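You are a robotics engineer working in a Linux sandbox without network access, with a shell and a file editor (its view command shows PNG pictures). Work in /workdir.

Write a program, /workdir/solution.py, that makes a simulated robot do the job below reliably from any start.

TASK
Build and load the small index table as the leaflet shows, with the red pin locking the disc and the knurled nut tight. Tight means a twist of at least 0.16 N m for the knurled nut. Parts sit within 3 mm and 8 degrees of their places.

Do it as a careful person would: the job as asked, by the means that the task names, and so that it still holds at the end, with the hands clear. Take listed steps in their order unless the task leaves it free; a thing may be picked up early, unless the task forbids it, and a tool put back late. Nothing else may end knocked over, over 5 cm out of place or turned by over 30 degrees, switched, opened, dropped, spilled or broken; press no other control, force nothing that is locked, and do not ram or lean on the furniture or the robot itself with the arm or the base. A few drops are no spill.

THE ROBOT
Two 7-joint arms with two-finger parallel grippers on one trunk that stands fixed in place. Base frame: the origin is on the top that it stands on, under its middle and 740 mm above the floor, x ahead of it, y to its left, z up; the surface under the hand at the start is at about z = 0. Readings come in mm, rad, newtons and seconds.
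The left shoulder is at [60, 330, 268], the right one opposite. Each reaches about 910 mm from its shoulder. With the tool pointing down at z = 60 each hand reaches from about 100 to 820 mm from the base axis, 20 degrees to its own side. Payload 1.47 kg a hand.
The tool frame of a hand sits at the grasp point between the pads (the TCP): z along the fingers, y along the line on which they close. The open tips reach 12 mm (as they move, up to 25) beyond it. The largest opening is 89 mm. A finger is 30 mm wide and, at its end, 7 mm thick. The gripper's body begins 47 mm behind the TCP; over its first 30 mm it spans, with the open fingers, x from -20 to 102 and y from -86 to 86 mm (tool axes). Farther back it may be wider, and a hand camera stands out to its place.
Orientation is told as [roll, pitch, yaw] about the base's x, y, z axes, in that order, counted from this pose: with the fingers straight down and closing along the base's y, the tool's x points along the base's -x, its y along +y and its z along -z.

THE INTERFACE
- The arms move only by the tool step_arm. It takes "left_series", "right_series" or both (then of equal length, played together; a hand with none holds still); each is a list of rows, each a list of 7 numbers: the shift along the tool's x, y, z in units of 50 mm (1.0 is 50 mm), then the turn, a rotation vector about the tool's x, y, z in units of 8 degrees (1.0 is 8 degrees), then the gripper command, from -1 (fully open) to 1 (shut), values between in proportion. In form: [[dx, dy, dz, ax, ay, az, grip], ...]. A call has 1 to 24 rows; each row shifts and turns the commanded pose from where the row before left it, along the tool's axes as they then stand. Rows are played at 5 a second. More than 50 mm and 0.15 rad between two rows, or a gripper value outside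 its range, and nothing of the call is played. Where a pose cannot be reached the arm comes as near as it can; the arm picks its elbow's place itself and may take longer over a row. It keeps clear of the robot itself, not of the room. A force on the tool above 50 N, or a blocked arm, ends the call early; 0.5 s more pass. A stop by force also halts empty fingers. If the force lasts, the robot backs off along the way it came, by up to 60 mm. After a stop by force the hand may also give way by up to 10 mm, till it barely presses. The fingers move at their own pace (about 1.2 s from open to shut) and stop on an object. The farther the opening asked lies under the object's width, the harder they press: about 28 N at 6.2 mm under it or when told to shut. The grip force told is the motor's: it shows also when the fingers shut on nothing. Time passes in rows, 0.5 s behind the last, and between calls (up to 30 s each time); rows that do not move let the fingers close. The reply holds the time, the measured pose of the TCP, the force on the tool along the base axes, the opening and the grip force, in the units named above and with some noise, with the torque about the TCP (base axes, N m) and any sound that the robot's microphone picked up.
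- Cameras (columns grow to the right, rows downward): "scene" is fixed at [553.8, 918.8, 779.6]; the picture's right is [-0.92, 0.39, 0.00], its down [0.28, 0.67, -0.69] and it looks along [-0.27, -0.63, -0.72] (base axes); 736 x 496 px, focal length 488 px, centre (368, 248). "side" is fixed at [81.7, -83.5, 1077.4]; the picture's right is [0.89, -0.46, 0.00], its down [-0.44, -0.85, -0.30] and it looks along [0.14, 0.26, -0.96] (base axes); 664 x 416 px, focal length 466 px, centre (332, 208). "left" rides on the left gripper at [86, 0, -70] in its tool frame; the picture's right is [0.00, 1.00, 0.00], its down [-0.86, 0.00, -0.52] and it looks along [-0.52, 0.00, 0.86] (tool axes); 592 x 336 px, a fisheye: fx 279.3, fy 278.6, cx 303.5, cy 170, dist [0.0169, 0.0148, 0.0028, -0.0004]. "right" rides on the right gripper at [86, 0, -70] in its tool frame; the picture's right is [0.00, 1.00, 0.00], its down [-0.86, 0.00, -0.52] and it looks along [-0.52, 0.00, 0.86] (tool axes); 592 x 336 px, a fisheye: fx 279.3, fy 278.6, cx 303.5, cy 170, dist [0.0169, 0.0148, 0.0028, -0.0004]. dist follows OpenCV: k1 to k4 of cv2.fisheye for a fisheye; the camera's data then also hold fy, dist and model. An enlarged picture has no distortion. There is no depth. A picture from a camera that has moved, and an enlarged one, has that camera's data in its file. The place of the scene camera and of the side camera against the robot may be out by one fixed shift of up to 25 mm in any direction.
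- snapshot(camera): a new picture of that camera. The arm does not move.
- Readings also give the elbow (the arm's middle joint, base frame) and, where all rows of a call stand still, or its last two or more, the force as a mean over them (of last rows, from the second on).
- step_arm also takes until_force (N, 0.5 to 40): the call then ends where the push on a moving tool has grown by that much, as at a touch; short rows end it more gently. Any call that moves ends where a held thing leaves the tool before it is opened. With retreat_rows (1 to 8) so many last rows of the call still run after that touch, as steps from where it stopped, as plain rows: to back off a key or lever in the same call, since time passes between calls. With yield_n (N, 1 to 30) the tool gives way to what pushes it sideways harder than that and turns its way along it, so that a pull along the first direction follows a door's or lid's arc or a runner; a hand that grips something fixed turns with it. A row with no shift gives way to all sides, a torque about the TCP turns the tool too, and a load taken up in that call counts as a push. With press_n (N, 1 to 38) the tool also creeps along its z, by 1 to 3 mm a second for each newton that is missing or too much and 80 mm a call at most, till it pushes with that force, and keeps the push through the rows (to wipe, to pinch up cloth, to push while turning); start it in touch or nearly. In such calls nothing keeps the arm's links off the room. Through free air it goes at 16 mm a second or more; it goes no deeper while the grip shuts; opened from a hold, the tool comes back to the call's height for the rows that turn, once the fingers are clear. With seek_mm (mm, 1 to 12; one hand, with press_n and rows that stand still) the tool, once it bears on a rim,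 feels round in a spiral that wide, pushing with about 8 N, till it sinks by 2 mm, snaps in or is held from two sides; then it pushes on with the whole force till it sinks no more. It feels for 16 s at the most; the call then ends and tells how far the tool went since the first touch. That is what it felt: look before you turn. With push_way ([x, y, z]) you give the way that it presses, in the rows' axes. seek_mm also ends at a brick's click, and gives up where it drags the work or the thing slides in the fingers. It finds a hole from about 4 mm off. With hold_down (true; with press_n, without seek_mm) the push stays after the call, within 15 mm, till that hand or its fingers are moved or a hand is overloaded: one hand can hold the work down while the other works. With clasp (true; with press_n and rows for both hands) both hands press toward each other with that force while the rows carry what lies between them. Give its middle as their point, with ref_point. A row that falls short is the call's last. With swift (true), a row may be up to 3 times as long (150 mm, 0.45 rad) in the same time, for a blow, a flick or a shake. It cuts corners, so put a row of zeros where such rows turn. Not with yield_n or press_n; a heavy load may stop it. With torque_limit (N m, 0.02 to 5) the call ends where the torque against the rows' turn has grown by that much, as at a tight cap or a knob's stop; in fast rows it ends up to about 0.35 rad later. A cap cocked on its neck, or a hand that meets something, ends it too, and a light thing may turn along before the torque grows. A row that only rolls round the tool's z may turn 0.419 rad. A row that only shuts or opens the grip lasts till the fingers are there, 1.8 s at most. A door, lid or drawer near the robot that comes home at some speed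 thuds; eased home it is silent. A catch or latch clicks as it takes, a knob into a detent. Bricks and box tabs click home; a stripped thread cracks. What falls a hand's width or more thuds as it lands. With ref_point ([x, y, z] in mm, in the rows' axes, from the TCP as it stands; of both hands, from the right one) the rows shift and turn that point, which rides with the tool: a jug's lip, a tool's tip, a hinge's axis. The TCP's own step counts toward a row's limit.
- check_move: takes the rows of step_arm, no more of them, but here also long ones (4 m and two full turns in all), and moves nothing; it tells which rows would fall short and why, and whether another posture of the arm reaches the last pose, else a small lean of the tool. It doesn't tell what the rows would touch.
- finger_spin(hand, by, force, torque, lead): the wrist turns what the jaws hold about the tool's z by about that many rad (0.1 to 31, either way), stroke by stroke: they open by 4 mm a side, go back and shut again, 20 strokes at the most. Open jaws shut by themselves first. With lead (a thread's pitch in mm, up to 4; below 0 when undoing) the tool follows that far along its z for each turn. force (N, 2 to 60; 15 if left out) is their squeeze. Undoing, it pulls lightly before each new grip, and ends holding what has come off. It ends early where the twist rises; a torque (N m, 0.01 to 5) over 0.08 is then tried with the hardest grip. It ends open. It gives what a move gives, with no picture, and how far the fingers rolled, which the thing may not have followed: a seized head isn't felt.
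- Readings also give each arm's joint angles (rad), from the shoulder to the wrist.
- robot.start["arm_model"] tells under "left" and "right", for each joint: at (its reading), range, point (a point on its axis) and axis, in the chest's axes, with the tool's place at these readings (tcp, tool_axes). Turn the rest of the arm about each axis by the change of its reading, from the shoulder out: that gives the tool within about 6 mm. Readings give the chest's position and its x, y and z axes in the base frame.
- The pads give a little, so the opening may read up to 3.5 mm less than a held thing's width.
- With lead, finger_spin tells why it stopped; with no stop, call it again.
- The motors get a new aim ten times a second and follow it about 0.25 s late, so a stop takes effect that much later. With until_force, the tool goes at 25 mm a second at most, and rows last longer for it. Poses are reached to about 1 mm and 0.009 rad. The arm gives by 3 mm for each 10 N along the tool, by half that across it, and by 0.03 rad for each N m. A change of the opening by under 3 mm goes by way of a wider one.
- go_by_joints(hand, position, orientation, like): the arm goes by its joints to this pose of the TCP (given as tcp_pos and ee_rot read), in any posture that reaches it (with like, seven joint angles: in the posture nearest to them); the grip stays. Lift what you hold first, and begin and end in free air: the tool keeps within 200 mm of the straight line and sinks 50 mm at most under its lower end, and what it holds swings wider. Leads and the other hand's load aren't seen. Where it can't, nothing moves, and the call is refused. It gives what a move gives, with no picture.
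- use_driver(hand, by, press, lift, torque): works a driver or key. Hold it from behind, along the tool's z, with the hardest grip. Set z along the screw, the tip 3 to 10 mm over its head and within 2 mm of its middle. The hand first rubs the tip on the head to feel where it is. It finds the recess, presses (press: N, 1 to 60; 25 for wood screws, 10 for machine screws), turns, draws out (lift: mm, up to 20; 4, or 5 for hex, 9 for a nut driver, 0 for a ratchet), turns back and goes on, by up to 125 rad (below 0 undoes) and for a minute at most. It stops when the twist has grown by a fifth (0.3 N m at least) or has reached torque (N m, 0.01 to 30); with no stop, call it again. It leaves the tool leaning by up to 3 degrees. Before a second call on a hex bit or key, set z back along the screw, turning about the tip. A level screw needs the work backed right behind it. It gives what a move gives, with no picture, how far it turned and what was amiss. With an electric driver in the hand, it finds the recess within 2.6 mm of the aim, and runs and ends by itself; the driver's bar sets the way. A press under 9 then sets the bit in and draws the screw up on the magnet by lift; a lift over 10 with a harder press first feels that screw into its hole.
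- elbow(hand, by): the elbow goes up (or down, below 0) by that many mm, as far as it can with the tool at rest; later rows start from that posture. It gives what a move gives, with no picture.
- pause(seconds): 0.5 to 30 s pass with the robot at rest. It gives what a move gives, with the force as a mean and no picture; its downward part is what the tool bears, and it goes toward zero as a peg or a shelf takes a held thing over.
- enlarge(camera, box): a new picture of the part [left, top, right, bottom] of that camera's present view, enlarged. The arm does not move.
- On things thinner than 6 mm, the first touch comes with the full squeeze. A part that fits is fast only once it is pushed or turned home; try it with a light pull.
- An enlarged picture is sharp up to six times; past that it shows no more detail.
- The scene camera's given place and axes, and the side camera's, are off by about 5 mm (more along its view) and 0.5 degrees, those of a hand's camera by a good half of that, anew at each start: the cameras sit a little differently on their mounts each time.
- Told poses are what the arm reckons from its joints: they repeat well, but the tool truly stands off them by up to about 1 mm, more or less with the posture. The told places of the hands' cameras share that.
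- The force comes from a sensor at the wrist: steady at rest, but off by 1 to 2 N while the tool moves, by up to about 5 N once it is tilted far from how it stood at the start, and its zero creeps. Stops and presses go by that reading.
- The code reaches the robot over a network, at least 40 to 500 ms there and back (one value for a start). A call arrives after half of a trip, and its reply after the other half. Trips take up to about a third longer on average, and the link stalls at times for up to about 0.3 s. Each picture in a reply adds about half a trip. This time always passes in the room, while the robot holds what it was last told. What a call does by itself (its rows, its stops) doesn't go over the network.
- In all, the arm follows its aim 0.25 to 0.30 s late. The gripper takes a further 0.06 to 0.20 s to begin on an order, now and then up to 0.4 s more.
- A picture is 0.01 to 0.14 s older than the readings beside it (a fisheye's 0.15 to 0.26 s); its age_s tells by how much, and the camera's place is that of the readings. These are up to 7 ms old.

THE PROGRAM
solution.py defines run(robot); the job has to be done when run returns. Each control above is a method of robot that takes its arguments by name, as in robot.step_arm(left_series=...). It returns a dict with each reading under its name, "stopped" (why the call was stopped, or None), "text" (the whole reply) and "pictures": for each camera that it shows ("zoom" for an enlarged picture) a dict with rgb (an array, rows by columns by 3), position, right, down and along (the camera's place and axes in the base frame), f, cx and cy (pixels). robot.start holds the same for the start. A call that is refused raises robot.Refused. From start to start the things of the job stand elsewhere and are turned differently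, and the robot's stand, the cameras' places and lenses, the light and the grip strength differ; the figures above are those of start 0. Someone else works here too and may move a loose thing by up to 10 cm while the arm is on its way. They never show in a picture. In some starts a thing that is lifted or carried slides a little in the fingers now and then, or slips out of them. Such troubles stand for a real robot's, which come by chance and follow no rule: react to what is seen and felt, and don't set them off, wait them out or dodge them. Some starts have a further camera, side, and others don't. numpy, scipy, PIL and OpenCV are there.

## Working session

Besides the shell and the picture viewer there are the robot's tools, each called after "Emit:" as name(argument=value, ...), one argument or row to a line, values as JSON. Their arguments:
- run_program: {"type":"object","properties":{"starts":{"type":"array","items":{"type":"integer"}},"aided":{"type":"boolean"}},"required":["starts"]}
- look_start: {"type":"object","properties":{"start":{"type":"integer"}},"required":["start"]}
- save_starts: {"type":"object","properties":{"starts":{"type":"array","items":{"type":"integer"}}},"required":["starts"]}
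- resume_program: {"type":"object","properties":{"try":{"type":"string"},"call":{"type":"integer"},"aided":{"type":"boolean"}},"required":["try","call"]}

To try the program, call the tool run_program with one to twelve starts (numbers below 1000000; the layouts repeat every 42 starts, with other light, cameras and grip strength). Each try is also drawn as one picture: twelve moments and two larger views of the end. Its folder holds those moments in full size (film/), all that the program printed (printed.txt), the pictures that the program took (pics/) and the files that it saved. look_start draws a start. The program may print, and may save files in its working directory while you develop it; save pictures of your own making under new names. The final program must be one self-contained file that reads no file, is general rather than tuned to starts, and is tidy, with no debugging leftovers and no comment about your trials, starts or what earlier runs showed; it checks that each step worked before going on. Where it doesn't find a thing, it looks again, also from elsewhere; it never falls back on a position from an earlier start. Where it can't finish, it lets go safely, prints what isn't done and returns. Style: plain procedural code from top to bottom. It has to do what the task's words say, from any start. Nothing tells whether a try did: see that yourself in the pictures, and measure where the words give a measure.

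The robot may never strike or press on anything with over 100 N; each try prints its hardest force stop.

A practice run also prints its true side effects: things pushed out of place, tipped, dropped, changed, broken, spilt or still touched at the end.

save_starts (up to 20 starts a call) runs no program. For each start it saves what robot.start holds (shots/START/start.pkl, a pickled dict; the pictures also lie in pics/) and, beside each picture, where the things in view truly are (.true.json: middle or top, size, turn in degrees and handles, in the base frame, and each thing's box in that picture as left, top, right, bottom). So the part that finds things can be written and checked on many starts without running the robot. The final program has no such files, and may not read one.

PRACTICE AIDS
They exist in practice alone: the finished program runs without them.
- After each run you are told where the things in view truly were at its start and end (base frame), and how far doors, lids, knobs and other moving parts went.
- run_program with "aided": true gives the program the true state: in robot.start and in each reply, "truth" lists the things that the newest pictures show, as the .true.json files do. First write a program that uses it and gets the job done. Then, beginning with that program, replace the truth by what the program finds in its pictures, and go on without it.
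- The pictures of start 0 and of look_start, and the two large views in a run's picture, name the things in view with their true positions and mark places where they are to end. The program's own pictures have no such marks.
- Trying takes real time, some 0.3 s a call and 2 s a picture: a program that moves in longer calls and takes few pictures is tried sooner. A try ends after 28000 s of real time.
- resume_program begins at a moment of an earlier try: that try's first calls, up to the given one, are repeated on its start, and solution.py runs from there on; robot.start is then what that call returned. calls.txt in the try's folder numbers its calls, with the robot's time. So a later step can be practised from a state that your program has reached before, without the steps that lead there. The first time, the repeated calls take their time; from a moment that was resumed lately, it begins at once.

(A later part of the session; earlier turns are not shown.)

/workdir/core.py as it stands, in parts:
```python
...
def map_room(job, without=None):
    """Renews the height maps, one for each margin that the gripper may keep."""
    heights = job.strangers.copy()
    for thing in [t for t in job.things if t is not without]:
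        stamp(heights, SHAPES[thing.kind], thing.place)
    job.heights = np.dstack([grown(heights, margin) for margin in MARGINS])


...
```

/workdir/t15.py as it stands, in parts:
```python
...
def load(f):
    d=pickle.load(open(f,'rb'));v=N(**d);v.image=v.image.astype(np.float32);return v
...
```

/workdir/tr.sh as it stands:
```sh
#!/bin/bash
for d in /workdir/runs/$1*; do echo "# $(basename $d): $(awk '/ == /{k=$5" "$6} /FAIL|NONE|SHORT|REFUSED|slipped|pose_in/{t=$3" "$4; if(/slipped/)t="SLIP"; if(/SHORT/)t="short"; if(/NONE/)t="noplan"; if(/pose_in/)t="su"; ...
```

Emit:
run_program(
  starts=[253,254,255,257,258,261,263,264,266,267,269,271],
)

```text
start 253: the program ran to its end; ended at 2823 s after 1417 calls; force stops 0; side effects: none; picture: runs/035_start253/film.png
truly, at the start (base frame, mm): index table base middle [219.0, 79.0, 66.0], turned -92.0 degrees; thrust bearing middle [174.0, 395.0, 7.0], turned -28.0 degrees; spindle spacer middle [66.0, 475.0, 8.0], turned 103.0 degrees; lock block middle [320.0, 582.0, 10.0], turned -141.0 degrees; lock bush middle [247.0, 613.0, 11.0], turned 129.0 degrees; index disc middle [385.0, 365.0, 11.0], turned -86.0 degrees; hub cover middle [427.0, 526.0, 5.0], turned 152.0 degrees; nest block middle [281.0, -103.0, 7.0], turned 149.0 degrees; test piece middle [355.0, 245.0, 11.0], turned 89.0 degrees; nest block middle [467.0, -101.0, 7.0], turned -169.0 degrees; test piece middle [375.0, -75.0, 11.0], turned -31.0 degrees; nest block middle [379.0, 109.0, 7.0], turned -32.0 degrees; test piece middle [394.0, -177.0, 11.0], turned 101.0 degrees; nest block middle [447.0, 33.0, 7.0], turned 88.0 degrees; test piece middle [352.0, 19.0, 11.0], turned 149.0 degrees; sensor arm middle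 [549.0, -124.0, 13.0], turned -42.0 degrees
truly, at the end (base frame, mm): index table base middle [219.0, 79.0, 66.0], turned -92.0 degrees; thrust bearing middle [219.0, 100.0, 22.0], turned -90.0 degrees; spindle spacer middle [220.0, 99.0, 37.0], turned 20.0 degrees; lock block middle [168.0, 52.0, 25.0], turned 178.0 degrees; lock bush middle [168.0, 52.0, 32.0], turned 171.0 degrees; index disc middle [220.0, 99.0, 56.0], turned -92.0 degrees; hub cover middle [220.0, 99.0, 72.0], turned 59.0 degrees; nest block middle [218.0, 43.0, 59.0], turned 178.0 degrees; test piece middle [276.0, 96.0, 71.0], turned 89.0 degrees; nest block middle [164.0, 101.0, 59.0], turned -92.0 degrees; test piece middle [218.0, 43.0, 71.0], turned -2.0 degrees; nest block middle [276.0, 97.0, 60.0], turned -91.0 degrees; test piece middle [164.0, 101.0, 71.0], turned -92.0 degrees; nest block middle [221.0, 155.0, 60.0], turned 178.0 degrees; test piece middle [222.0, 155.0, 71.0], turned -2.0 degrees; sensor arm middle [217.0, 15.0, 117.0], turned -92.0 degrees
done 17 tries 34 real 4442

start 254: the program ran to its end; ended at 1804 s after 779 calls; force stops 0; side effects: none; picture: runs/035_start254/film.png
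truly, at the start (base frame, mm): index table base middle [305.0, -45.0, 66.0], turned -90.0 degrees; thrust bearing middle [469.0, -4.0, 7.0], turned -85.0 degrees; spindle spacer middle [43.0, 120.0, 8.0], turned -128.0 degrees; lock block middle [199.0, 306.0, 10.0], turned -175.0 degrees; lock bush middle [364.0, 398.0, 11.0], turned -39.0 degrees; index disc middle [368.0, 238.0, 11.0], turned -2.0 degrees; hub cover middle [145.0, 418.0, 5.0], turned 135.0 degrees; nest block middle [460.0, -239.0, 7.0], turned 2.0 degrees; test piece middle [148.0, -75.0, 11.0], turned 170.0 degrees; nest block middle [159.0, 14.0, 7.0], turned -102.0 degrees; test piece middle [477.0, -439.0, 11.0], turned -144.0 degrees; nest block middle [219.0, -312.0, 7.0], turned 100.0 degrees; test piece middle [299.0, -341.0, 11.0], turned -15.0 degrees; nest block middle [554.0, -399.0, 7.0], turned -85.0 degrees; test piece middle [338.0, -419.0, 11.0], turned -149.0 degrees; sensor arm middle [369.0, -289.0, 13.0], turned 91.0 degrees
truly, at the end (base frame, mm): index table base middle [305.0, -45.0, 66.0], turned -90.0 degrees; thrust bearing middle [305.0, -25.0, 22.0], turned -85.0 degrees; spindle spacer middle [305.0, -24.0, 37.0], turned 67.0 degrees; lock block middle [256.0, -74.0, 25.0], turned 0.0 degrees; lock bush middle [256.0, -74.0, 32.0], turned 52.0 degrees; index disc middle [305.0, -25.0, 56.0], turned -1.0 degrees; hub cover middle [305.0, -25.0, 72.0], turned 44.0 degrees; nest block middle [304.0, -80.0, 59.0], turned -1.0 degrees; test piece middle [304.0, -80.0, 71.0], turned -1.0 degrees; nest block middle [362.0, -25.0, 60.0], turned -91.0 degrees; test piece middle [249.0, -23.0, 71.0], turned -90.0 degrees; nest block middle [306.0, 32.0, 60.0], turned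 179.0 degrees; test piece middle [362.0, -25.0, 71.0], turned 89.0 degrees; nest block middle [249.0, -23.0, 59.0], turned 90.0 degrees; test piece middle [306.0, 32.0, 71.0], turned 179.0 degrees; sensor arm middle [305.0, -109.0, 117.0], turned -90.0 degrees
done 18 tries 25 real 2989

start 255: the program ran to its end; ended at 1667 s after 859 calls; force stops 0; side effects: none; picture: runs/035_start255/film.png
truly, at the start (base frame, mm): index table base middle [209.0, -34.0, 66.0], turned 72.0 degrees; thrust bearing middle [356.0, -55.0, 7.0], turned 169.0 degrees; spindle spacer middle [430.0, -119.0, 8.0], turned -5.0 degrees; lock block middle [396.0, 361.0, 10.0], turned -165.0 degrees; lock bush middle [347.0, 104.0, 11.0], turned -73.0 degrees; index disc middle [386.0, 226.0, 11.0], turned -92.0 degrees; hub cover middle [214.0, 393.0, 5.0], turned -20.0 degrees; nest block middle [172.0, -298.0, 7.0], turned 63.0 degrees; test piece middle [422.0, 51.0, 11.0], turned -108.0 degrees; nest block middle [539.0, -310.0, 7.0], turned -25.0 degrees; test piece middle [243.0, -243.0, 11.0], turned 0.0 degrees; nest block middle [314.0, -207.0, 7.0], turned -156.0 degrees; test piece middle [376.0, -128.0, 11.0], turned -52.0 degrees; nest block middle [314.0, -299.0, 7.0], turned -131.0 degrees; test piece middle [521.0, -418.0, 11.0], turned 152.0 degrees; sensor arm middle [396.0, -246.0, 13.0], turned -89.0 degrees
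truly, at the end (base frame, mm): index table base middle [209.0, -34.0, 66.0], turned 72.0 degrees; thrust bearing middle [204.0, -53.0, 22.0], turned -122.0 degrees; spindle spacer middle [203.0, -53.0, 37.0], turned 110.0 degrees; lock block middle [266.0, -21.0, 25.0], turned -18.0 degrees; lock bush middle [266.0, -21.0, 32.0], turned -10.0 degrees; index disc middle [203.0, -53.0, 56.0], turned -108.0 degrees; hub cover middle [203.0, -52.0, 72.0], turned -82.0 degrees; nest block middle [150.0, -35.0, 60.0], turned 72.0 degrees; test piece middle [221.0, 1.0, 71.0], turned 162.0 degrees; nest block middle [256.0, -70.0, 59.0], turned -108.0 degrees; test piece middle [150.0, -34.0, 71.0], turned 72.0 degrees; nest block middle [221.0, 1.0, 59.0], turned 162.0 degrees; test piece middle [186.0, -106.0, 71.0], turned 162.0 degrees; nest block middle [185.0, -105.0, 60.0], turned -18.0 degrees; test piece middle [256.0, -71.0, 71.0], turned 72.0 degrees; sensor arm middle [229.0, 27.0, 117.0], turned 72.0 degrees
done 18 tries 25 real 3018

start 257: the program ran to its end; ended at 1679 s after 811 calls; force stops 0; side effects: none; picture: runs/035_start257/film.png
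truly, at the start (base frame, mm): index table base middle [263.0, 457.0, 66.0], turned -95.0 degrees; thrust bearing middle [394.0, 559.0, 7.0], turned 65.0 degrees; spindle spacer middle [494.0, 869.0, 8.0], turned -36.0 degrees; lock block middle [385.0, 853.0, 10.0], turned -133.0 degrees; lock bush middle [126.0, 891.0, 11.0], turned 163.0 degrees; index disc middle [342.0, 700.0, 11.0], turned -80.0 degrees; hub cover middle [178.0, 826.0, 5.0], turned 163.0 degrees; nest block middle [84.0, 130.0, 7.0], turned 101.0 degrees; test piece middle [202.0, 106.0, 11.0], turned -32.0 degrees; nest block middle [346.0, 299.0, 7.0], turned 179.0 degrees; test piece middle [115.0, 527.0, 11.0], turned 162.0 degrees; nest block middle [195.0, 242.0, 7.0], turned 20.0 degrees; test piece middle [115.0, 205.0, 11.0], turned -44.0 degrees; nest block middle [29.0, 437.0, 7.0], turned -179.0 degrees; test piece middle [328.0, 120.0, 11.0], turned 179.0 degrees; sensor arm middle [423.0, 415.0, 13.0], turned -85.0 degrees
truly, at the end (base frame, mm): index table base middle [263.0, 457.0, 66.0], turned -95.0 degrees; thrust bearing middle [265.0, 477.0, 22.0], turned 56.0 degrees; spindle spacer middle [265.0, 477.0, 37.0], turned 63.0 degrees; lock block middle [212.0, 432.0, 25.0], turned 175.0 degrees; lock bush middle [212.0, 431.0, 32.0], turned -166.0 degrees; index disc middle [265.0, 477.0, 56.0], turned -4.0 degrees; hub cover middle [265.0, 477.0, 72.0], turned -82.0 degrees; nest block middle [210.0, 481.0, 59.0], turned -94.0 degrees; test piece middle [210.0, 482.0, 71.0], turned 86.0 degrees; nest block middle [261.0, 421.0, 59.0], turned -4.0 degrees; test piece middle [261.0, 420.0, 71.0], turned 176.0 degrees; nest block middle [321.0, 473.0, 60.0], turned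 86.0 degrees; test piece middle [322.0, 474.0, 71.0], turned 86.0 degrees; nest block middle [269.0, 533.0, 60.0], turned 175.0 degrees; test piece middle [269.0, 532.0, 71.0], turned 176.0 degrees; sensor arm middle [258.0, 393.0, 117.0], turned -95.0 degrees
done 18 tries 29 real 3269

start 258: the program ran to its end; ended at 1905 s after 876 calls; force stops 0; side effects: index leaflet on the floor; picture: runs/035_start258/film.png
truly, at the start (base frame, mm): index table base middle [305.0, 105.0, 66.0], turned -90.0 degrees; thrust bearing middle [186.0, 310.0, 7.0], turned -13.0 degrees; spindle spacer middle [421.0, 106.0, 8.0], turned -69.0 degrees; lock block middle [471.0, 198.0, 10.0], turned 20.0 degrees; lock bush middle [304.0, 460.0, 11.0], turned -94.0 degrees; index disc middle [379.0, 334.0, 11.0], turned -83.0 degrees; hub cover middle [317.0, 548.0, 5.0], turned 7.0 degrees; nest block middle [128.0, 79.0, 7.0], turned -84.0 degrees; test piece middle [357.0, -217.0, 11.0], turned 161.0 degrees; nest block middle [359.0, -285.0, 7.0], turned 120.0 degrees; test piece middle [300.0, -221.0, 11.0], turned 35.0 degrees; nest block middle [170.0, -176.0, 7.0], turned 110.0 degrees; test piece middle [254.0, -78.0, 11.0], turned 123.0 degrees; nest block middle [136.0, 3.0, 7.0], turned -151.0 degrees; test piece middle [346.0, -55.0, 11.0], turned 19.0 degrees; sensor arm middle [640.0, -207.0, 13.0], turned -170.0 degrees
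truly, at the end (base frame, mm): index table base middle [305.0, 105.0, 66.0], turned -90.0 degrees; thrust bearing middle [305.0, 125.0, 22.0], turned -28.0 degrees; spindle spacer middle [305.0, 125.0, 37.0], turned -143.0 degrees; lock block middle [255.0, 76.0, 25.0], turned 0.0 degrees; lock bush middle [255.0, 76.0, 32.0], turned -82.0 degrees; index disc middle [305.0, 125.0, 56.0], turned 178.0 degrees; hub cover middle [305.0, 125.0, 72.0], turned -92.0 degrees; nest block middle [304.0, 68.0, 59.0], turned 178.0 degrees; test piece middle [308.0, 180.0, 71.0], turned 178.0 degrees; nest block middle [249.0, 126.0, 60.0], turned -92.0 degrees; test piece middle [249.0, 126.0, 71.0], turned 89.0 degrees; nest block middle [307.0, 180.0, 60.0], turned -2.0 degrees; test piece middle [361.0, 122.0, 71.0], turned -91.0 degrees; nest block middle [361.0, 123.0, 60.0], turned -91.0 degrees; test piece middle [303.0, 69.0, 71.0], turned -2.0 degrees; sensor arm middle [305.0, 41.0, 117.0], turned -90.0 degrees
done 18 tries 30 real 3173

start 261: the program ran to its end; ended at 1966 s after 961 calls; force stops 0; side effects: none; picture: runs/035_start261/film.png
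truly, at the start (base frame, mm): index table base middle [321.0, -89.0, 66.0], turned -87.0 degrees; thrust bearing middle [244.0, 387.0, 7.0], turned 3.0 degrees; spindle spacer middle [227.0, 209.0, 8.0], turned -10.0 degrees; lock block middle [93.0, 40.0, 10.0], turned 50.0 degrees; lock bush middle [111.0, -12.0, 11.0], turned -38.0 degrees; index disc middle [381.0, 145.0, 11.0], turned -85.0 degrees; hub cover middle [507.0, 303.0, 5.0], turned -36.0 degrees; nest block middle [228.0, -271.0, 7.0], turned 75.0 degrees; test piece middle [180.0, -63.0, 11.0], turned -9.0 degrees; nest block middle [433.0, -256.0, 7.0], turned -123.0 degrees; test piece middle [545.0, -319.0, 11.0], turned -144.0 degrees; nest block middle [469.0, -57.0, 7.0], turned 85.0 degrees; test piece middle [289.0, -377.0, 11.0], turned -114.0 degrees; nest block middle [345.0, -263.0, 7.0], turned 152.0 degrees; test piece middle [53.0, -245.0, 11.0], turned 69.0 degrees; sensor arm middle [380.0, -441.0, 13.0], turned 150.0 degrees
truly, at the end (base frame, mm): index table base middle [321.0, -89.0, 66.0], turned -87.0 degrees; thrust bearing middle [320.0, -68.0, 22.0], turned -159.0 degrees; spindle spacer middle [320.0, -69.0, 37.0], turned 94.0 degrees; lock block middle [273.0, -121.0, 25.0], turned -177.0 degrees; lock bush middle [273.0, -120.0, 32.0], turned 26.0 degrees; index disc middle [320.0, -69.0, 56.0], turned 92.0 degrees; hub cover middle [320.0, -68.0, 72.0], turned -123.0 degrees; nest block middle [265.0, -70.0, 60.0], turned 92.0 degrees; test piece middle [322.0, -125.0, 71.0], turned 2.0 degrees; nest block middle [319.0, -12.0, 60.0], turned 2.0 degrees; test piece middle [376.0, -67.0, 71.0], turned -89.0 degrees; nest block middle [376.0, -67.0, 60.0],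 turned -88.0 degrees; test piece middle [265.0, -70.0, 71.0], turned 93.0 degrees; nest block middle [322.0, -125.0, 59.0], turned -178.0 degrees; test piece middle [319.0, -12.0, 71.0], turned 2.0 degrees; sensor arm middle [325.0, -152.0, 117.0], turned -87.0 degrees
done 18 tries 34 real 3351

start 263: the program ran to its end; ended at 1919 s after 1206 calls; force stops 0; side effects: none; picture: runs/035_start263/film.png
truly, at the start (base frame, mm): index table base middle [305.0, -95.0, 66.0], turned -90.0 degrees; thrust bearing middle [162.0, -17.0, 7.0], turned 44.0 degrees; spindle spacer middle [442.0, -72.0, 8.0], turned 7.0 degrees; lock block middle [40.0, 212.0, 10.0], turned 83.0 degrees; lock bush middle [154.0, 134.0, 11.0], turned 83.0 degrees; index disc middle [368.0, 145.0, 11.0], turned -74.0 degrees; hub cover middle [332.0, 335.0, 5.0], turned -51.0 degrees; nest block middle [226.0, -261.0, 7.0], turned -71.0 degrees; test piece middle [478.0, -25.0, 11.0], turned 66.0 degrees; nest block middle [145.0, -402.0, 7.0], turned 53.0 degrees; test piece middle [521.0, -361.0, 11.0], turned 70.0 degrees; nest block middle [159.0, -259.0, 7.0], turned 81.0 degrees; test piece middle [334.0, -377.0, 11.0], turned 48.0 degrees; nest block middle [153.0, -127.0, 7.0], turned 139.0 degrees; test piece middle [389.0, -401.0, 11.0], turned 54.0 degrees; sensor arm middle [331.0, -312.0, 13.0], turned -27.0 degrees
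truly, at the end (base frame, mm): index table base middle [305.0, -95.0, 66.0], turned -90.0 degrees; thrust bearing middle [305.0, -75.0, 22.0], turned 14.0 degrees; spindle spacer middle [305.0, -75.0, 37.0], turned -7.0 degrees; lock bush middle [255.0, -124.0, 32.0], turned -79.0 degrees; index disc middle [305.0, -75.0, 56.0], turned -90.0 degrees; hub cover middle [305.0, -75.0, 72.0], turned -142.0 degrees; nest block middle [304.0, -131.0, 59.0], turned 180.0 degrees; test piece middle [305.0, -131.0, 71.0], turned -1.0 degrees; nest block middle [249.0, -74.0, 59.0], turned -90.0 degrees; test piece middle [249.0, -74.0, 71.0], turned -90.0 degrees; nest block middle [306.0, -19.0, 60.0], turned 180.0 degrees; test piece middle [362.0, -74.0, 71.0], turned 90.0 degrees; nest block middle [361.0, -75.0, 60.0], turned 90.0 degrees; test piece middle [306.0, -18.0, 71.0], turned 180.0 degrees; sensor arm middle [305.0, -159.0, 117.0], turned -90.0 degrees; lock pin middle [255.0, -124.0, 54.0], turned 57.0 degrees
done 18 tries 31 real 3601

start 264: the program ran to its end; ended at 2608 s after 1420 calls; force stops 0; side effects: none; picture: runs/035_start264/film.png
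truly, at the start (base frame, mm): index table base middle [254.0, 204.0, 66.0], turned -101.0 degrees; thrust bearing middle [413.0, 213.0, 7.0], turned -80.0 degrees; spindle spacer middle [382.0, 429.0, 8.0], turned 88.0 degrees; lock block middle [67.0, 455.0, 10.0], turned -19.0 degrees; lock bush middle [330.0, 394.0, 11.0], turned -53.0 degrees; index disc middle [527.0, 576.0, 11.0], turned -79.0 degrees; hub cover middle [167.0, 549.0, 5.0], turned -168.0 degrees; nest block middle [99.0, -93.0, 7.0], turned -44.0 degrees; test piece middle [477.0, -169.0, 11.0], turned -24.0 degrees; nest block middle [106.0, 63.0, 7.0], turned -180.0 degrees; test piece middle [425.0, 127.0, 11.0], turned 48.0 degrees; nest block middle [357.0, 25.0, 7.0], turned -170.0 degrees; test piece middle [217.0, -98.0, 11.0], turned -41.0 degrees; nest block middle [282.0, -110.0, 7.0], turned -95.0 degrees; test piece middle [413.0, -161.0, 11.0], turned 28.0 degrees; sensor arm middle [456.0, 353.0, 13.0], turned -130.0 degrees
truly, at the end (base frame, mm): index table base middle [254.0, 204.0, 66.0], turned -101.0 degrees; thrust bearing middle [258.0, 224.0, 22.0], turned -119.0 degrees; spindle spacer middle [258.0, 224.0, 37.0], turned -3.0 degrees; lock block middle [200.0, 186.0, 25.0], turned -101.0 degrees; lock bush middle [200.0, 185.0, 32.0], turned 116.0 degrees; index disc middle [258.0, 224.0, 56.0], turned -100.0 degrees; hub cover middle [258.0, 224.0, 72.0], turned 94.0 degrees; nest block middle [203.0, 235.0, 59.0], turned 80.0 degrees; test piece middle [203.0, 235.0, 71.0], turned -100.0 degrees; nest block middle [248.0, 169.0, 60.0], turned 170.0 degrees; test piece middle [248.0, 169.0, 71.0], turned 170.0 degrees; nest block middle [313.0, 215.0, 60.0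], turned -100.0 degrees; test piece middle [313.0, 215.0, 71.0], turned 80.0 degrees; nest block middle [268.0, 280.0, 60.0], turned 170.0 degrees; test piece middle [269.0, 280.0, 71.0], turned 170.0 degrees; sensor arm middle [241.0, 142.0, 117.0], turned -101.0 degrees
done 18 tries 38 real 4231

start 266: the program ran to its end; ended at 1572 s after 726 calls; force stops 0; side effects: none; picture: runs/035_start266/film.png
truly, at the start (base frame, mm): index table base middle [305.0, -95.0, 66.0], turned -90.0 degrees; thrust bearing middle [203.0, 66.0, 7.0], turned -104.0 degrees; spindle spacer middle [219.0, 285.0, 8.0], turned -121.0 degrees; lock block middle [348.0, 286.0, 10.0], turned -42.0 degrees; lock bush middle [455.0, 295.0, 11.0], turned 19.0 degrees; index disc middle [370.0, 141.0, 11.0], turned 167.0 degrees; hub cover middle [133.0, 242.0, 5.0], turned -63.0 degrees; nest block middle [364.0, -268.0, 7.0], turned 68.0 degrees; test piece middle [440.0, -286.0, 11.0], turned 124.0 degrees; nest block middle [176.0, -151.0, 7.0], turned 58.0 degrees; test piece middle [352.0, -470.0, 11.0], turned -84.0 degrees; nest block middle [159.0, -372.0, 7.0], turned 105.0 degrees; test piece middle [536.0, -263.0, 11.0], turned 111.0 degrees; nest block middle [596.0, -382.0, 7.0], turned 128.0 degrees; test piece middle [214.0, -413.0, 11.0], turned 76.0 degrees; sensor arm middle [78.0, -127.0, 13.0], turned -89.0 degrees
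truly, at the end (base frame, mm): index table base middle [305.0, -95.0, 66.0], turned -90.0 degrees; thrust bearing middle [306.0, -74.0, 22.0], turned 59.0 degrees; spindle spacer middle [305.0, -75.0, 37.0], turned 158.0 degrees; lock block middle [255.0, -125.0, 25.0], turned -90.0 degrees; lock bush middle [256.0, -125.0, 32.0], turned -147.0 degrees; index disc middle [305.0, -75.0, 56.0], turned 90.0 degrees; hub cover middle [305.0, -75.0, 72.0], turned -77.0 degrees; nest block middle [361.0, -75.0, 60.0], turned 89.0 degrees; test piece middle [305.0, -130.0, 71.0], turned 180.0 degrees; nest block middle [305.0, -131.0, 59.0], turned -180.0 degrees; test piece middle [250.0, -74.0, 71.0], turned -90.0 degrees; nest block middle [305.0, -19.0, 60.0], turned -180.0 degrees; test piece middle [361.0, -74.0, 71.0], turned -91.0 degrees; nest block middle [249.0, -75.0, 59.0], turned 90.0 degrees; test piece middle [305.0, -19.0, 71.0], turned 180.0 degrees; sensor arm middle [305.0, -159.0, 117.0], turned -90.0 degrees
done 18 tries 25 real 2618

start 267: the program ran to its end; ended at 1465 s after 717 calls; force stops 0; side effects: none; picture: runs/035_start267/film.png
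truly, at the start (base frame, mm): index table base middle [250.0, -113.0, 66.0], turned -16.0 degrees; thrust bearing middle [156.0, 64.0, 7.0], turned -93.0 degrees; spindle spacer middle [280.0, 77.0, 8.0], turned 51.0 degrees; lock block middle [288.0, 408.0, 10.0], turned 97.0 degrees; lock bush middle [525.0, 336.0, 11.0], turned 40.0 degrees; index disc middle [350.0, 215.0, 11.0], turned 165.0 degrees; hub cover middle [198.0, 261.0, 5.0], turned 173.0 degrees; nest block middle [207.0, -396.0, 7.0], turned 17.0 degrees; test piece middle [344.0, -244.0, 11.0], turned -18.0 degrees; nest block middle [212.0, -307.0, 7.0], turned 84.0 degrees; test piece middle [578.0, -375.0, 11.0], turned -39.0 degrees; nest block middle [415.0, -263.0, 7.0], turned 127.0 degrees; test piece middle [508.0, -381.0, 11.0], turned -34.0 degrees; nest block middle [544.0, -462.0, 7.0], turned -20.0 degrees; test piece middle [558.0, -298.0, 11.0], turned 118.0 degrees; sensor arm middle [317.0, -289.0, 13.0], turned -5.0 degrees
truly, at the end (base frame, mm): index table base middle [250.0, -113.0, 66.0], turned -16.0 degrees; thrust bearing middle [231.0, -108.0, 22.0], turned -48.0 degrees; spindle spacer middle [231.0, -108.0, 37.0], turned -176.0 degrees; lock block middle [265.0, -169.0, 25.0], turned 164.0 degrees; lock bush middle [265.0, -169.0, 32.0], turned -99.0 degrees; index disc middle [230.0, -108.0, 56.0], turned 164.0 degrees; hub cover middle [231.0, -107.0, 72.0], turned -142.0 degrees; nest block middle [177.0, -93.0, 60.0], turned 74.0 degrees; test piece middle [284.0, -123.0, 71.0], turned -106.0 degrees; nest block middle [246.0, -54.0, 60.0], turned 164.0 degrees; test piece middle [216.0, -162.0, 71.0], turned 164.0 degrees; nest block middle [285.0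, -123.0, 59.0], turned -106.0 degrees; test piece middle [177.0, -93.0, 71.0], turned 74.0 degrees; nest block middle [216.0, -162.0, 59.0], turned 164.0 degrees; test piece middle [246.0, -54.0, 71.0], turned 165.0 degrees; sensor arm middle [311.0, -130.0, 117.0], turned -16.0 degrees
done 18 tries 24 real 2616

start 269: the program ran to its end; ended at 1449 s after 723 calls; force stops 0; side effects: none; picture: runs/035_start269/film.png
truly, at the start (base frame, mm): index table base middle [340.0, -144.0, 66.0], turned -93.0 degrees; thrust bearing middle [460.0, -229.0, 7.0], turned 176.0 degrees; spindle spacer middle [326.0, 344.0, 8.0], turned -27.0 degrees; lock block middle [421.0, 280.0, 10.0], turned -70.0 degrees; lock bush middle [175.0, 174.0, 11.0], turned 24.0 degrees; index disc middle [332.0, 90.0, 11.0], turned -96.0 degrees; hub cover middle [207.0, 358.0, 5.0], turned -14.0 degrees; nest block middle [149.0, -280.0, 7.0], turned 5.0 degrees; test piece middle [372.0, -294.0, 11.0], turned -122.0 degrees; nest block middle [570.0, -463.0, 7.0], turned -22.0 degrees; test piece middle [314.0, -531.0, 11.0], turned 119.0 degrees; nest block middle [230.0, -330.0, 7.0], turned -82.0 degrees; test piece middle [141.0, -131.0, 11.0], turned -85.0 degrees; nest block middle [376.0, -474.0, 7.0], turned -115.0 degrees; test piece middle [483.0, -298.0, 11.0], turned -84.0 degrees; sensor arm middle [585.0, -376.0, 13.0], turned 48.0 degrees
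truly, at the end (base frame, mm): index table base middle [340.0, -144.0, 66.0], turned -93.0 degrees; thrust bearing middle [341.0, -124.0, 22.0], turned 83.0 degrees; spindle spacer middle [341.0, -124.0, 37.0], turned -115.0 degrees; lock block middle [289.0, -172.0, 25.0], turned -92.0 degrees; lock bush middle [289.0, -171.0, 32.0], turned 156.0 degrees; index disc middle [341.0, -124.0, 56.0], turned -93.0 degrees; hub cover middle [341.0, -124.0, 72.0], turned -61.0 degrees; nest block middle [397.0, -126.0, 60.0], turned -93.0 degrees; test piece middle [338.0, -179.0, 71.0], turned -3.0 degrees; nest block middle [285.0, -121.0, 59.0], turned -93.0 degrees; test piece middle [285.0, -122.0, 71.0], turned -93.0 degrees; nest block middle [338.0, -179.0, 60.0], turned -3.0 degrees; test piece middle [344.0, -67.0, 71.0], turned 177.0 degrees; nest block middle [344.0, -67.0, 60.0], turned -3.0 degrees; test piece middle [397.0, -126.0, 71.0], turned 87.0 degrees; sensor arm middle [337.0, -208.0, 117.0], turned -93.0 degrees
done 18 tries 24 real 2525

start 271: the program ran to its end; ended at 3124 s after 1296 calls; force stops 0; side effects: none; picture: runs/035_start271/film.png
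truly, at the start (base frame, mm): index table base middle [252.0, 182.0, 66.0], turned -83.0 degrees; thrust bearing middle [70.0, 90.0, 7.0], turned 171.0 degrees; spindle spacer middle [138.0, 403.0, 8.0], turned -90.0 degrees; lock block middle [25.0, 432.0, 10.0], turned -179.0 degrees; lock bush middle [405.0, 311.0, 11.0], turned 49.0 degrees; index disc middle [326.0, 434.0, 11.0], turned -178.0 degrees; hub cover middle [261.0, 682.0, 5.0], turned -7.0 degrees; nest block middle [399.0, 207.0, 7.0], turned -146.0 degrees; test piece middle [370.0, -22.0, 11.0], turned 65.0 degrees; nest block middle [165.0, -90.0, 7.0], turned -61.0 degrees; test piece middle [125.0, 36.0, 11.0], turned -146.0 degrees; nest block middle [332.0, -217.0, 7.0], turned 112.0 degrees; test piece middle [228.0, -27.0, 11.0], turned 165.0 degrees; nest block middle [300.0, -134.0, 7.0], turned 38.0 degrees; test piece middle [156.0, -151.0, 11.0], turned 142.0 degrees; sensor arm middle [304.0, -9.0, 13.0], turned 92.0 degrees
truly, at the end (base frame, mm): index table base middle [252.0, 182.0, 66.0], turned -83.0 degrees; thrust bearing middle [250.0, 202.0, 22.0], turned 133.0 degrees; spindle spacer middle [249.0, 202.0, 37.0], turned 45.0 degrees; lock block middle [206.0, 147.0, 25.0], turned -83.0 degrees; lock bush middle [205.0, 148.0, 32.0], turned -151.0 degrees; index disc middle [249.0, 202.0, 56.0], turned -175.0 degrees; hub cover middle [249.0, 202.0, 72.0], turned -47.0 degrees; nest block middle [254.0, 147.0, 59.0], turned -175.0 degrees; test piece middle [305.0, 207.0, 71.0], turned 95.0 degrees; nest block middle [305.0, 207.0, 60.0], turned -85.0 degrees; test piece middle [243.0, 110.0, 59.0], turned 26.0 degrees; nest block middle [194.0, 197.0, 60.0],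 turned 96.0 degrees; test piece middle [254.0, 147.0, 71.0], turned -175.0 degrees; nest block middle [245.0, 258.0, 60.0], turned -175.0 degrees; test piece middle [245.0, 257.0, 71.0], turned 5.0 degrees; sensor arm middle [305.0, -9.0, 13.0], turned 91.0 degrees
^^^^^^^^^^^^^^^^^^^^
RuntimeError: upto

done 15 tries 22 real 4653
```

```bash
cd /workdir; W=400 ./tr.sh 035_start258; grep -h -E 'heard|stop:|dragg|dragplan|FORCED|SHORT|INJ' runs/035_start258/log.txt | grep -v 'as much as' | cut -c1-190; echo; grep -E 'dragg|dragplan|FORCED' runs/035_*/log.txt | cut -c14-130
```

```text
# 035_start258:  |231 red pin: SLIP, insert, su, su, |363 knurled nut: SLIP, insert, su, su, su, |590 test piece: SLIP, insert, su, su, size_up, su, su, |782 sensor arm: short, short, short, short, short, short, short, short, short, insert,
[231 502s] INJECTED drop pin [243.  62. 160.] base [306. 105.]
[363 750s] INJECTED drop nut [358. 225. 109.] base [306. 105.]
[589 1334s]   stop: None [0.  0.2 0.1] w 21.2 heard: thud
[590 1336s] INJECTED drop piece [328.  57. 186.] base [306. 105.]
[782 1712s]   MOVE SHORT right [380. -75. 330. 180.   0.   0.] [380. -74. 333. 180.  -0.   0.] [-1.27 -0.34 -0.02  2.08 -0.01  1.4   0.01] None
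[799 1743s]   MOVE SHORT left [370. -48. 195. 138.   0. -22.] [766. -45. 156.  55.  -0. -22.] [ 0.79  1.25  0.47  0.4  -0.81  1.37 -1.96] None
[800 1744s]   MOVE SHORT left [767. -45. 254.  55.   0. -22.] [764. -45. 166.  54.  -0. -22.] [ 0.79  1.23  0.48  0.41 -0.8   1.38 -1.96] None
[801 1745s]   MOVE SHORT left [380.  75. 330. 180.   0.   0.] [762. -45. 177.  55.  -0. -22.] [ 0.79  1.22  0.48  0.41 -0.8   1.4  -1.97] None
[803 1748s]   MOVE SHORT left [380.  75. 330. 180.   0.   0.] [758. -45. 194.  55.  -0. -22.] [ 0.91  1.13 -0.13  0.49 -0.22  1.33 -2.07] None
[805 1750s]   MOVE SHORT left [380.  75. 330. 180.   0.   0.] [755. -45. 213.  55.  -0. -22.] [ 0.91  1.16 -0.13  0.38 -0.21  1.4  -2.09] None
[807 1753s]   MOVE SHORT left [380.  75. 330. 180.   0.   0.] [752. -45. 231.  54.  -1. -22.] [ 0.94  1.09 -0.27  0.46 -0.08  1.38 -2.12] None
[810 1764s]   stop: None [-0.1  0.6 -0.8] w 24.0 heard: thud, thud
[812 1772s]   MOVE SHORT left [767. -45. 254.  55.   0. -22.] [741. -45. 252.  55.   0. -22.] [ 0.79  1.14  0.65  0.34 -0.94  1.56 -2.  ] None
[813 1774s]   MOVE SHORT left [767. -45. 254.  55.   0. -22.] [749. -45. 234.  55.  -0. -22.] [ 0.81  1.13  0.45  0.39 -0.76  1.49 -2.  ] None

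t253/log.txt:[224 458s]  FORCED noplan pin [ 264.9 -114.8   21.7] lean 116
t253/log.txt:[228 470s]  dragplan ('left', array([480., -63.,  59., 228.,   0.,   0.]), array([-25.11,   6.73,   0.  
t253/log.txt:[233 489s]  dragged False
t253/log.txt:[886 1901s]  FORCED noplan sensor [319.  -31.    8.6] lean 91
t253/log.txt:[890 1915s]  dragplan ('left', array([440., -54.,  41., 234.,   0.,   0.]), array([26.,  0.,  0.]))
t253/log.txt:[896 1936s]  dragged True
t253/log.txt:[1072 2223s]  FORCED noplan sensor [335.1 -32.    8.3] lean 91
t253/log.txt:[1073 2223s]  dragplan ('right', array([409.,  48.,  41., 132.,   0.,   0.]), array([26.,  0.,  0.]))
t253/log.txt:[1078 2241s]  dragged True
t253/log.txt:[1250 2535s]  FORCED noplan sensor [347.4 -32.5   8.6] lean 92
t253/log.txt:[1254 2549s]  dragplan ('left', array([459., -51.,  41., 231.,   0.,   0.]), array([26.,  0.,  0.]))
t253/log.txt:[1260 2570s]  dragged True
t261/log.txt:[121 287s]  FORCED noplan bearing [257.6 -33.8  23.5] lean 0
t261/log.txt:[125 301s]  dragplan ('left', array([414., -61.,  55., 196.,   0.,   0.]), array([-18.38,  18.38,   0.  
t261/log.txt:[132 324s]  dragged True
t264/log.txt:[1316 2366s]  dragplan ('left', array([258., -32., 105., 227.,   0.,   0.]), array([25.11, -6.73,  0.  ]
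t264/log.txt:[1322 2401s]  dragged True
t266/log.txt:[124 263s]  FORCED noplan bearing [291.3  -8.   23. ] lean 0
t266/log.txt:[128 276s]  dragplan ('left', array([410., -56.,  54., 161.,   0.,   0.]), array([-6.73, 25.11,  0.  ]))
t266/log.txt:[134 297s]  dragged True
t266/log.txt:[273 563s]  FORCED noplan spacer [328.3 132.2  16. ] lean 0
t266/log.txt:[274 563s]  dragplan ('left', array([333., -36.,  48., 291.,   0.,   0.]), array([ -6.73, -25.11,   0.  
t266/log.txt:[280 585s]  dragged True
t271/log.txt:[170 426s]  FORCED noplan spacer [302.4 403.4  16.8] lean 0
t271/log.txt:[171 426s]  dragplan ('left', array([245.,  16.,  51., 194.,   0., -12.]), array([-22.52, -13.  ,   0.  
t271/log.txt:[176 445s]  dragged True
```

View /workdir/runs/035_start258/film.png

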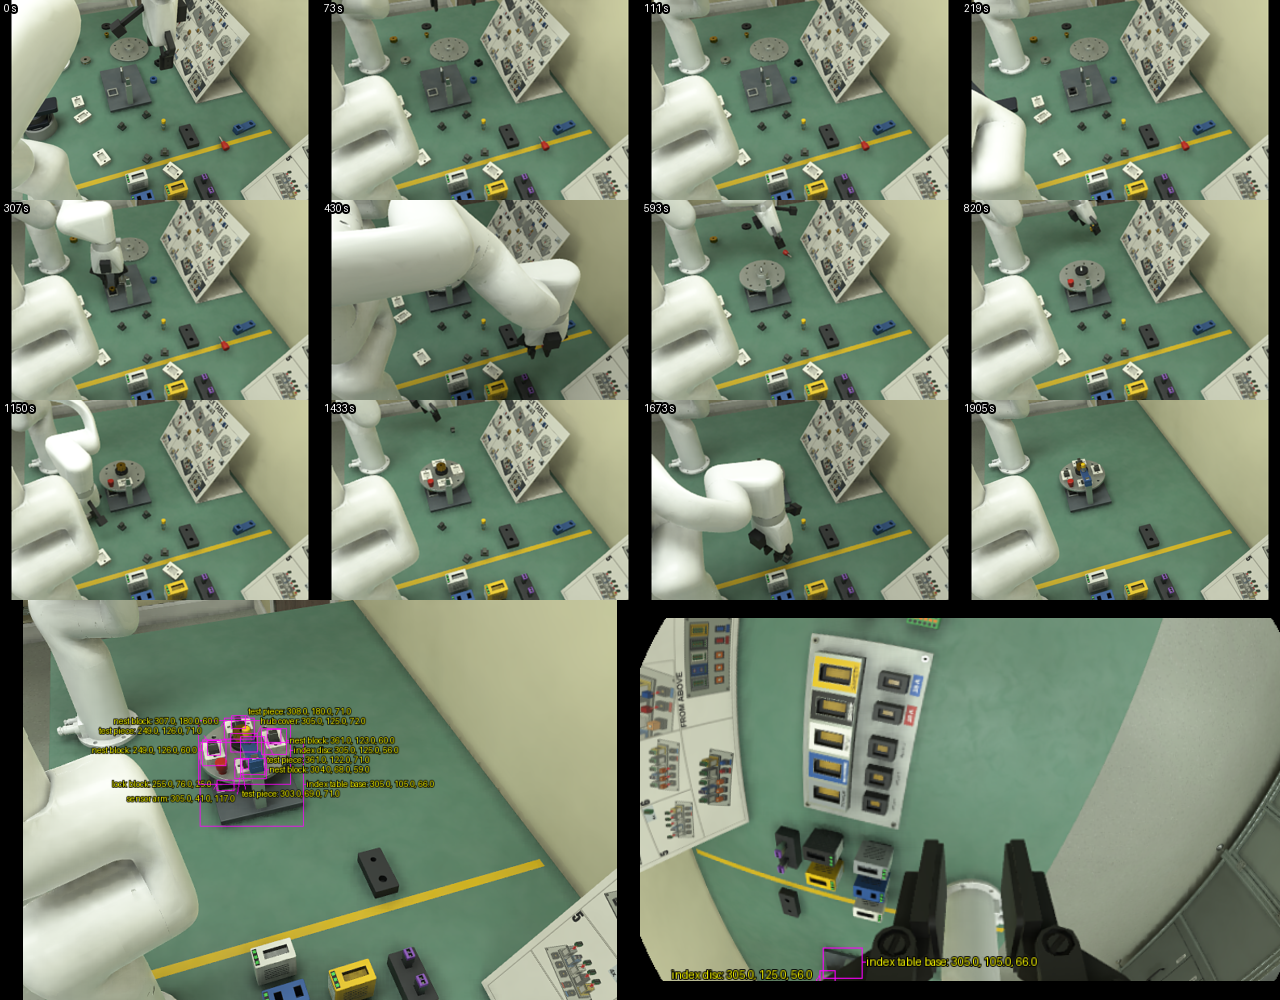

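```bash
cd /workdir && awk '{n=substr($1,2)+0} n>=779 && n<=835' runs/035_start258/log.txt | cut -c1-210; sed -n '795,816p' runs/035_start258/calls.txt | cut -c1-220; grep -h -A3 '== 16' runs/0[23]*start{6,48,90,132,174,216}/log.txt 2>/dev/null | grep plan | cut -c1-170
```

```text
[780 1701s]   is_seated v125 piece 0.99 [0.43 0.25 1.95] [ 1.27  0.13 -0.12]
[780 1701s] PRINT Fitted: test piece 4
[780 1701s] == 16 sensor arm
[782 1712s]   MOVE SHORT right [380. -75. 330. 180.   0.   0.] [380. -74. 333. 180.  -0.   0.] [-1.27 -0.34 -0.02  2.08 -0.01  1.4   0.01] None
[787 1714s]  plan arm [ 638. -205.   12.]  left relay=False w=24 pick [766. -45.  55. -22.] c=23.3 drop [409. -53. 143. -22.] c=0.4 price=27.0 held=[-22.4  44.3]
[791 1728s]   take v126 arm 0.92 [ 2.08 -1.26 -0.38] [-0.   0.   0.1]
[794 1737s]   sink to 0 left 0.5 xy [-0.63 -0.02] F [-0.2  0.6  0.1]
[796 1739s]   grip [-1.34  0.12  0.83] [ 0.    0.01 -0.08] w 24.0
[799 1743s]   MOVE SHORT left [370. -48. 195. 138.   0. -22.] [766. -45. 156.  55.  -0. -22.] [ 0.79  1.25  0.47  0.4  -0.81  1.37 -1.96] None
[800 1744s]   MOVE SHORT left [767. -45. 254.  55.   0. -22.] [764. -45. 166.  54.  -0. -22.] [ 0.79  1.23  0.48  0.41 -0.8   1.38 -1.96] None
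[801 1745s]   MOVE SHORT left [380.  75. 330. 180.   0.   0.] [762. -45. 177.  55.  -0. -22.] [ 0.79  1.22  0.48  0.41 -0.8   1.4  -1.97] None
[803 1748s]   MOVE SHORT left [380.  75. 330. 180.   0.   0.] [758. -45. 194.  55.  -0. -22.] [ 0.91  1.13 -0.13  0.49 -0.22  1.33 -2.07] None
[805 1750s]   MOVE SHORT left [380.  75. 330. 180.   0.   0.] [755. -45. 213.  55.  -0. -22.] [ 0.91  1.16 -0.13  0.38 -0.21  1.4  -2.09] None
[807 1753s]   MOVE SHORT left [380.  75. 330. 180.   0.   0.] [752. -45. 231.  54.  -1. -22.] [ 0.94  1.09 -0.27  0.46 -0.08  1.38 -2.12] None
[810 1764s]   stop: None [-0.1  0.6 -0.8] w 24.0 heard: thud, thud
[812 1772s]   MOVE SHORT left [767. -45. 254.  55.   0. -22.] [741. -45. 252.  55.   0. -22.] [ 0.79  1.14  0.65  0.34 -0.94  1.56 -2.  ] None
[813 1774s]   MOVE SHORT left [767. -45. 254.  55.   0. -22.] [749. -45. 234.  55.  -0. -22.] [ 0.81  1.13  0.45  0.39 -0.76  1.49 -2.  ] None
[816 1787s]   sink to 12 left 13.3 xy [-13.8   12.82] F [-0.2  0.4 -0.5]
[817 1791s]   stop: stopped in row 17 (left hand): as much as [-0.3  0.7  0.8] w 24.0 
[817 1791s]   sink to -4 left 0.7 xy [-13.4   12.72] F [-0.3  0.7  0.8]
[819 1794s]  FAIL insert
[819 1794s] == 16 sensor arm
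[822 1794s]  plan arm [ 627. -194.   13.]  left relay=False w=24 pick [741. -46. 236.  45.] c=20.8 drop [422. -54. 324.  45.] c=2.0 price=30.1 held=[15.1 60.7]
[826 1805s]   take v127 arm 0.96 [-1.62 -1.2  -0.84] [-0.    0.    0.04]
[828 1810s]   sink to 0 left 0.1 xy [-0.15 -0.11] F [-0.4  0.8 -0.2]
[830 1812s]   grip [0.72 0.08 1.46] [ 0.    0.   -0.67] w 24.0
[835 1823s]   held v128 0.98 [ 0.   -0.19 -0.01] [ 0.05  0.02 -0.05] w 24.0
[835 1823s]   measure_seat v128 base 1.00 [-0.66 -1.13 -0.  ] [-0.    0.    0.02]
795 1738.8 s step_arm
796 1739.0 s enlarge
797 1740.8 s step_arm
798 1741.0 s check_move
799 1743.2 s step_arm
800 1744.2 s step_arm
801 1745.4 s step_arm
802 1746.7 s step_arm
803 1747.8 s step_arm
804 1749.2 s step_arm
805 1750.3 s step_arm
806 1751.6 s step_arm
807 1752.7 s step_arm
808 1754.1 s step_arm
809 1758.2 s go_by_joints
810 1763.9 s step_arm
811 1769.5 s step_arm
812 1772.0 s step_arm
813 1774.3 s step_arm
814 1779.8 s step_arm
815 1785.4 s step_arm
816 1786.6 s step_arm
[573 1220s]  plan arm [ 639. -206.   12.]  right relay=True w=24 pick [540.  12. 194.  45.] c=4.0 drop [267.  57. 273.  44.] c=0.0 price=18.6 held=[15.1 60.7] to [160.  -
[590 1259s]  plan arm [162. -79.  12.]  right relay=False w=24 pick [269.  62. 268.   0.] c=0.0 drop [422.  55. 215.   0.] c=0.4 price=0.4 held=[28.  28.9]
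[599 1386s]  plan arm [ 640. -206.   12.]  right relay=False w=24 pick [544.  12. 177.  32.] c=21.6 drop [403.  53. 217.  32.] c=0.4 price=27.6 held=[24.2 54.1]
[552 1158s]  plan arm [ 639. -206.   12.]  left relay=False w=24 pick [765. -45.  55. -32.] c=21.9 drop [411. -54. 143. -32.] c=0.4 price=26.9 held=[-17.4  49.8]
```

```bash
cd /workdir && cat > t22.py <<'EOF'
import pickle,sys,glob,numpy as np,cv2,core as C
I=[]
for r in sys.argv[1:]:
    job,_,_=pickle.load(open(glob.glob(f'runs/{r}/state0_*.pkl')[0],'rb'));C.map_room(job)
    h=job.heights[...,1];im=cv2.applyColorMap(np.clip(np.sqrt(h)*12,0,255).astype(np.uint8),cv2.COLORMAP_JET)
    I.append(cv2.resize(im[::-1],None,fx=.4,fy=.4,interpolation=cv2.INTER_AREA))
cv2.imwrite('pics/ov.png',np.hstack(I))
EOF
python3 t22.py 035_start258 032_start216 035_start269 035_start267
```

```text
(no output)
```

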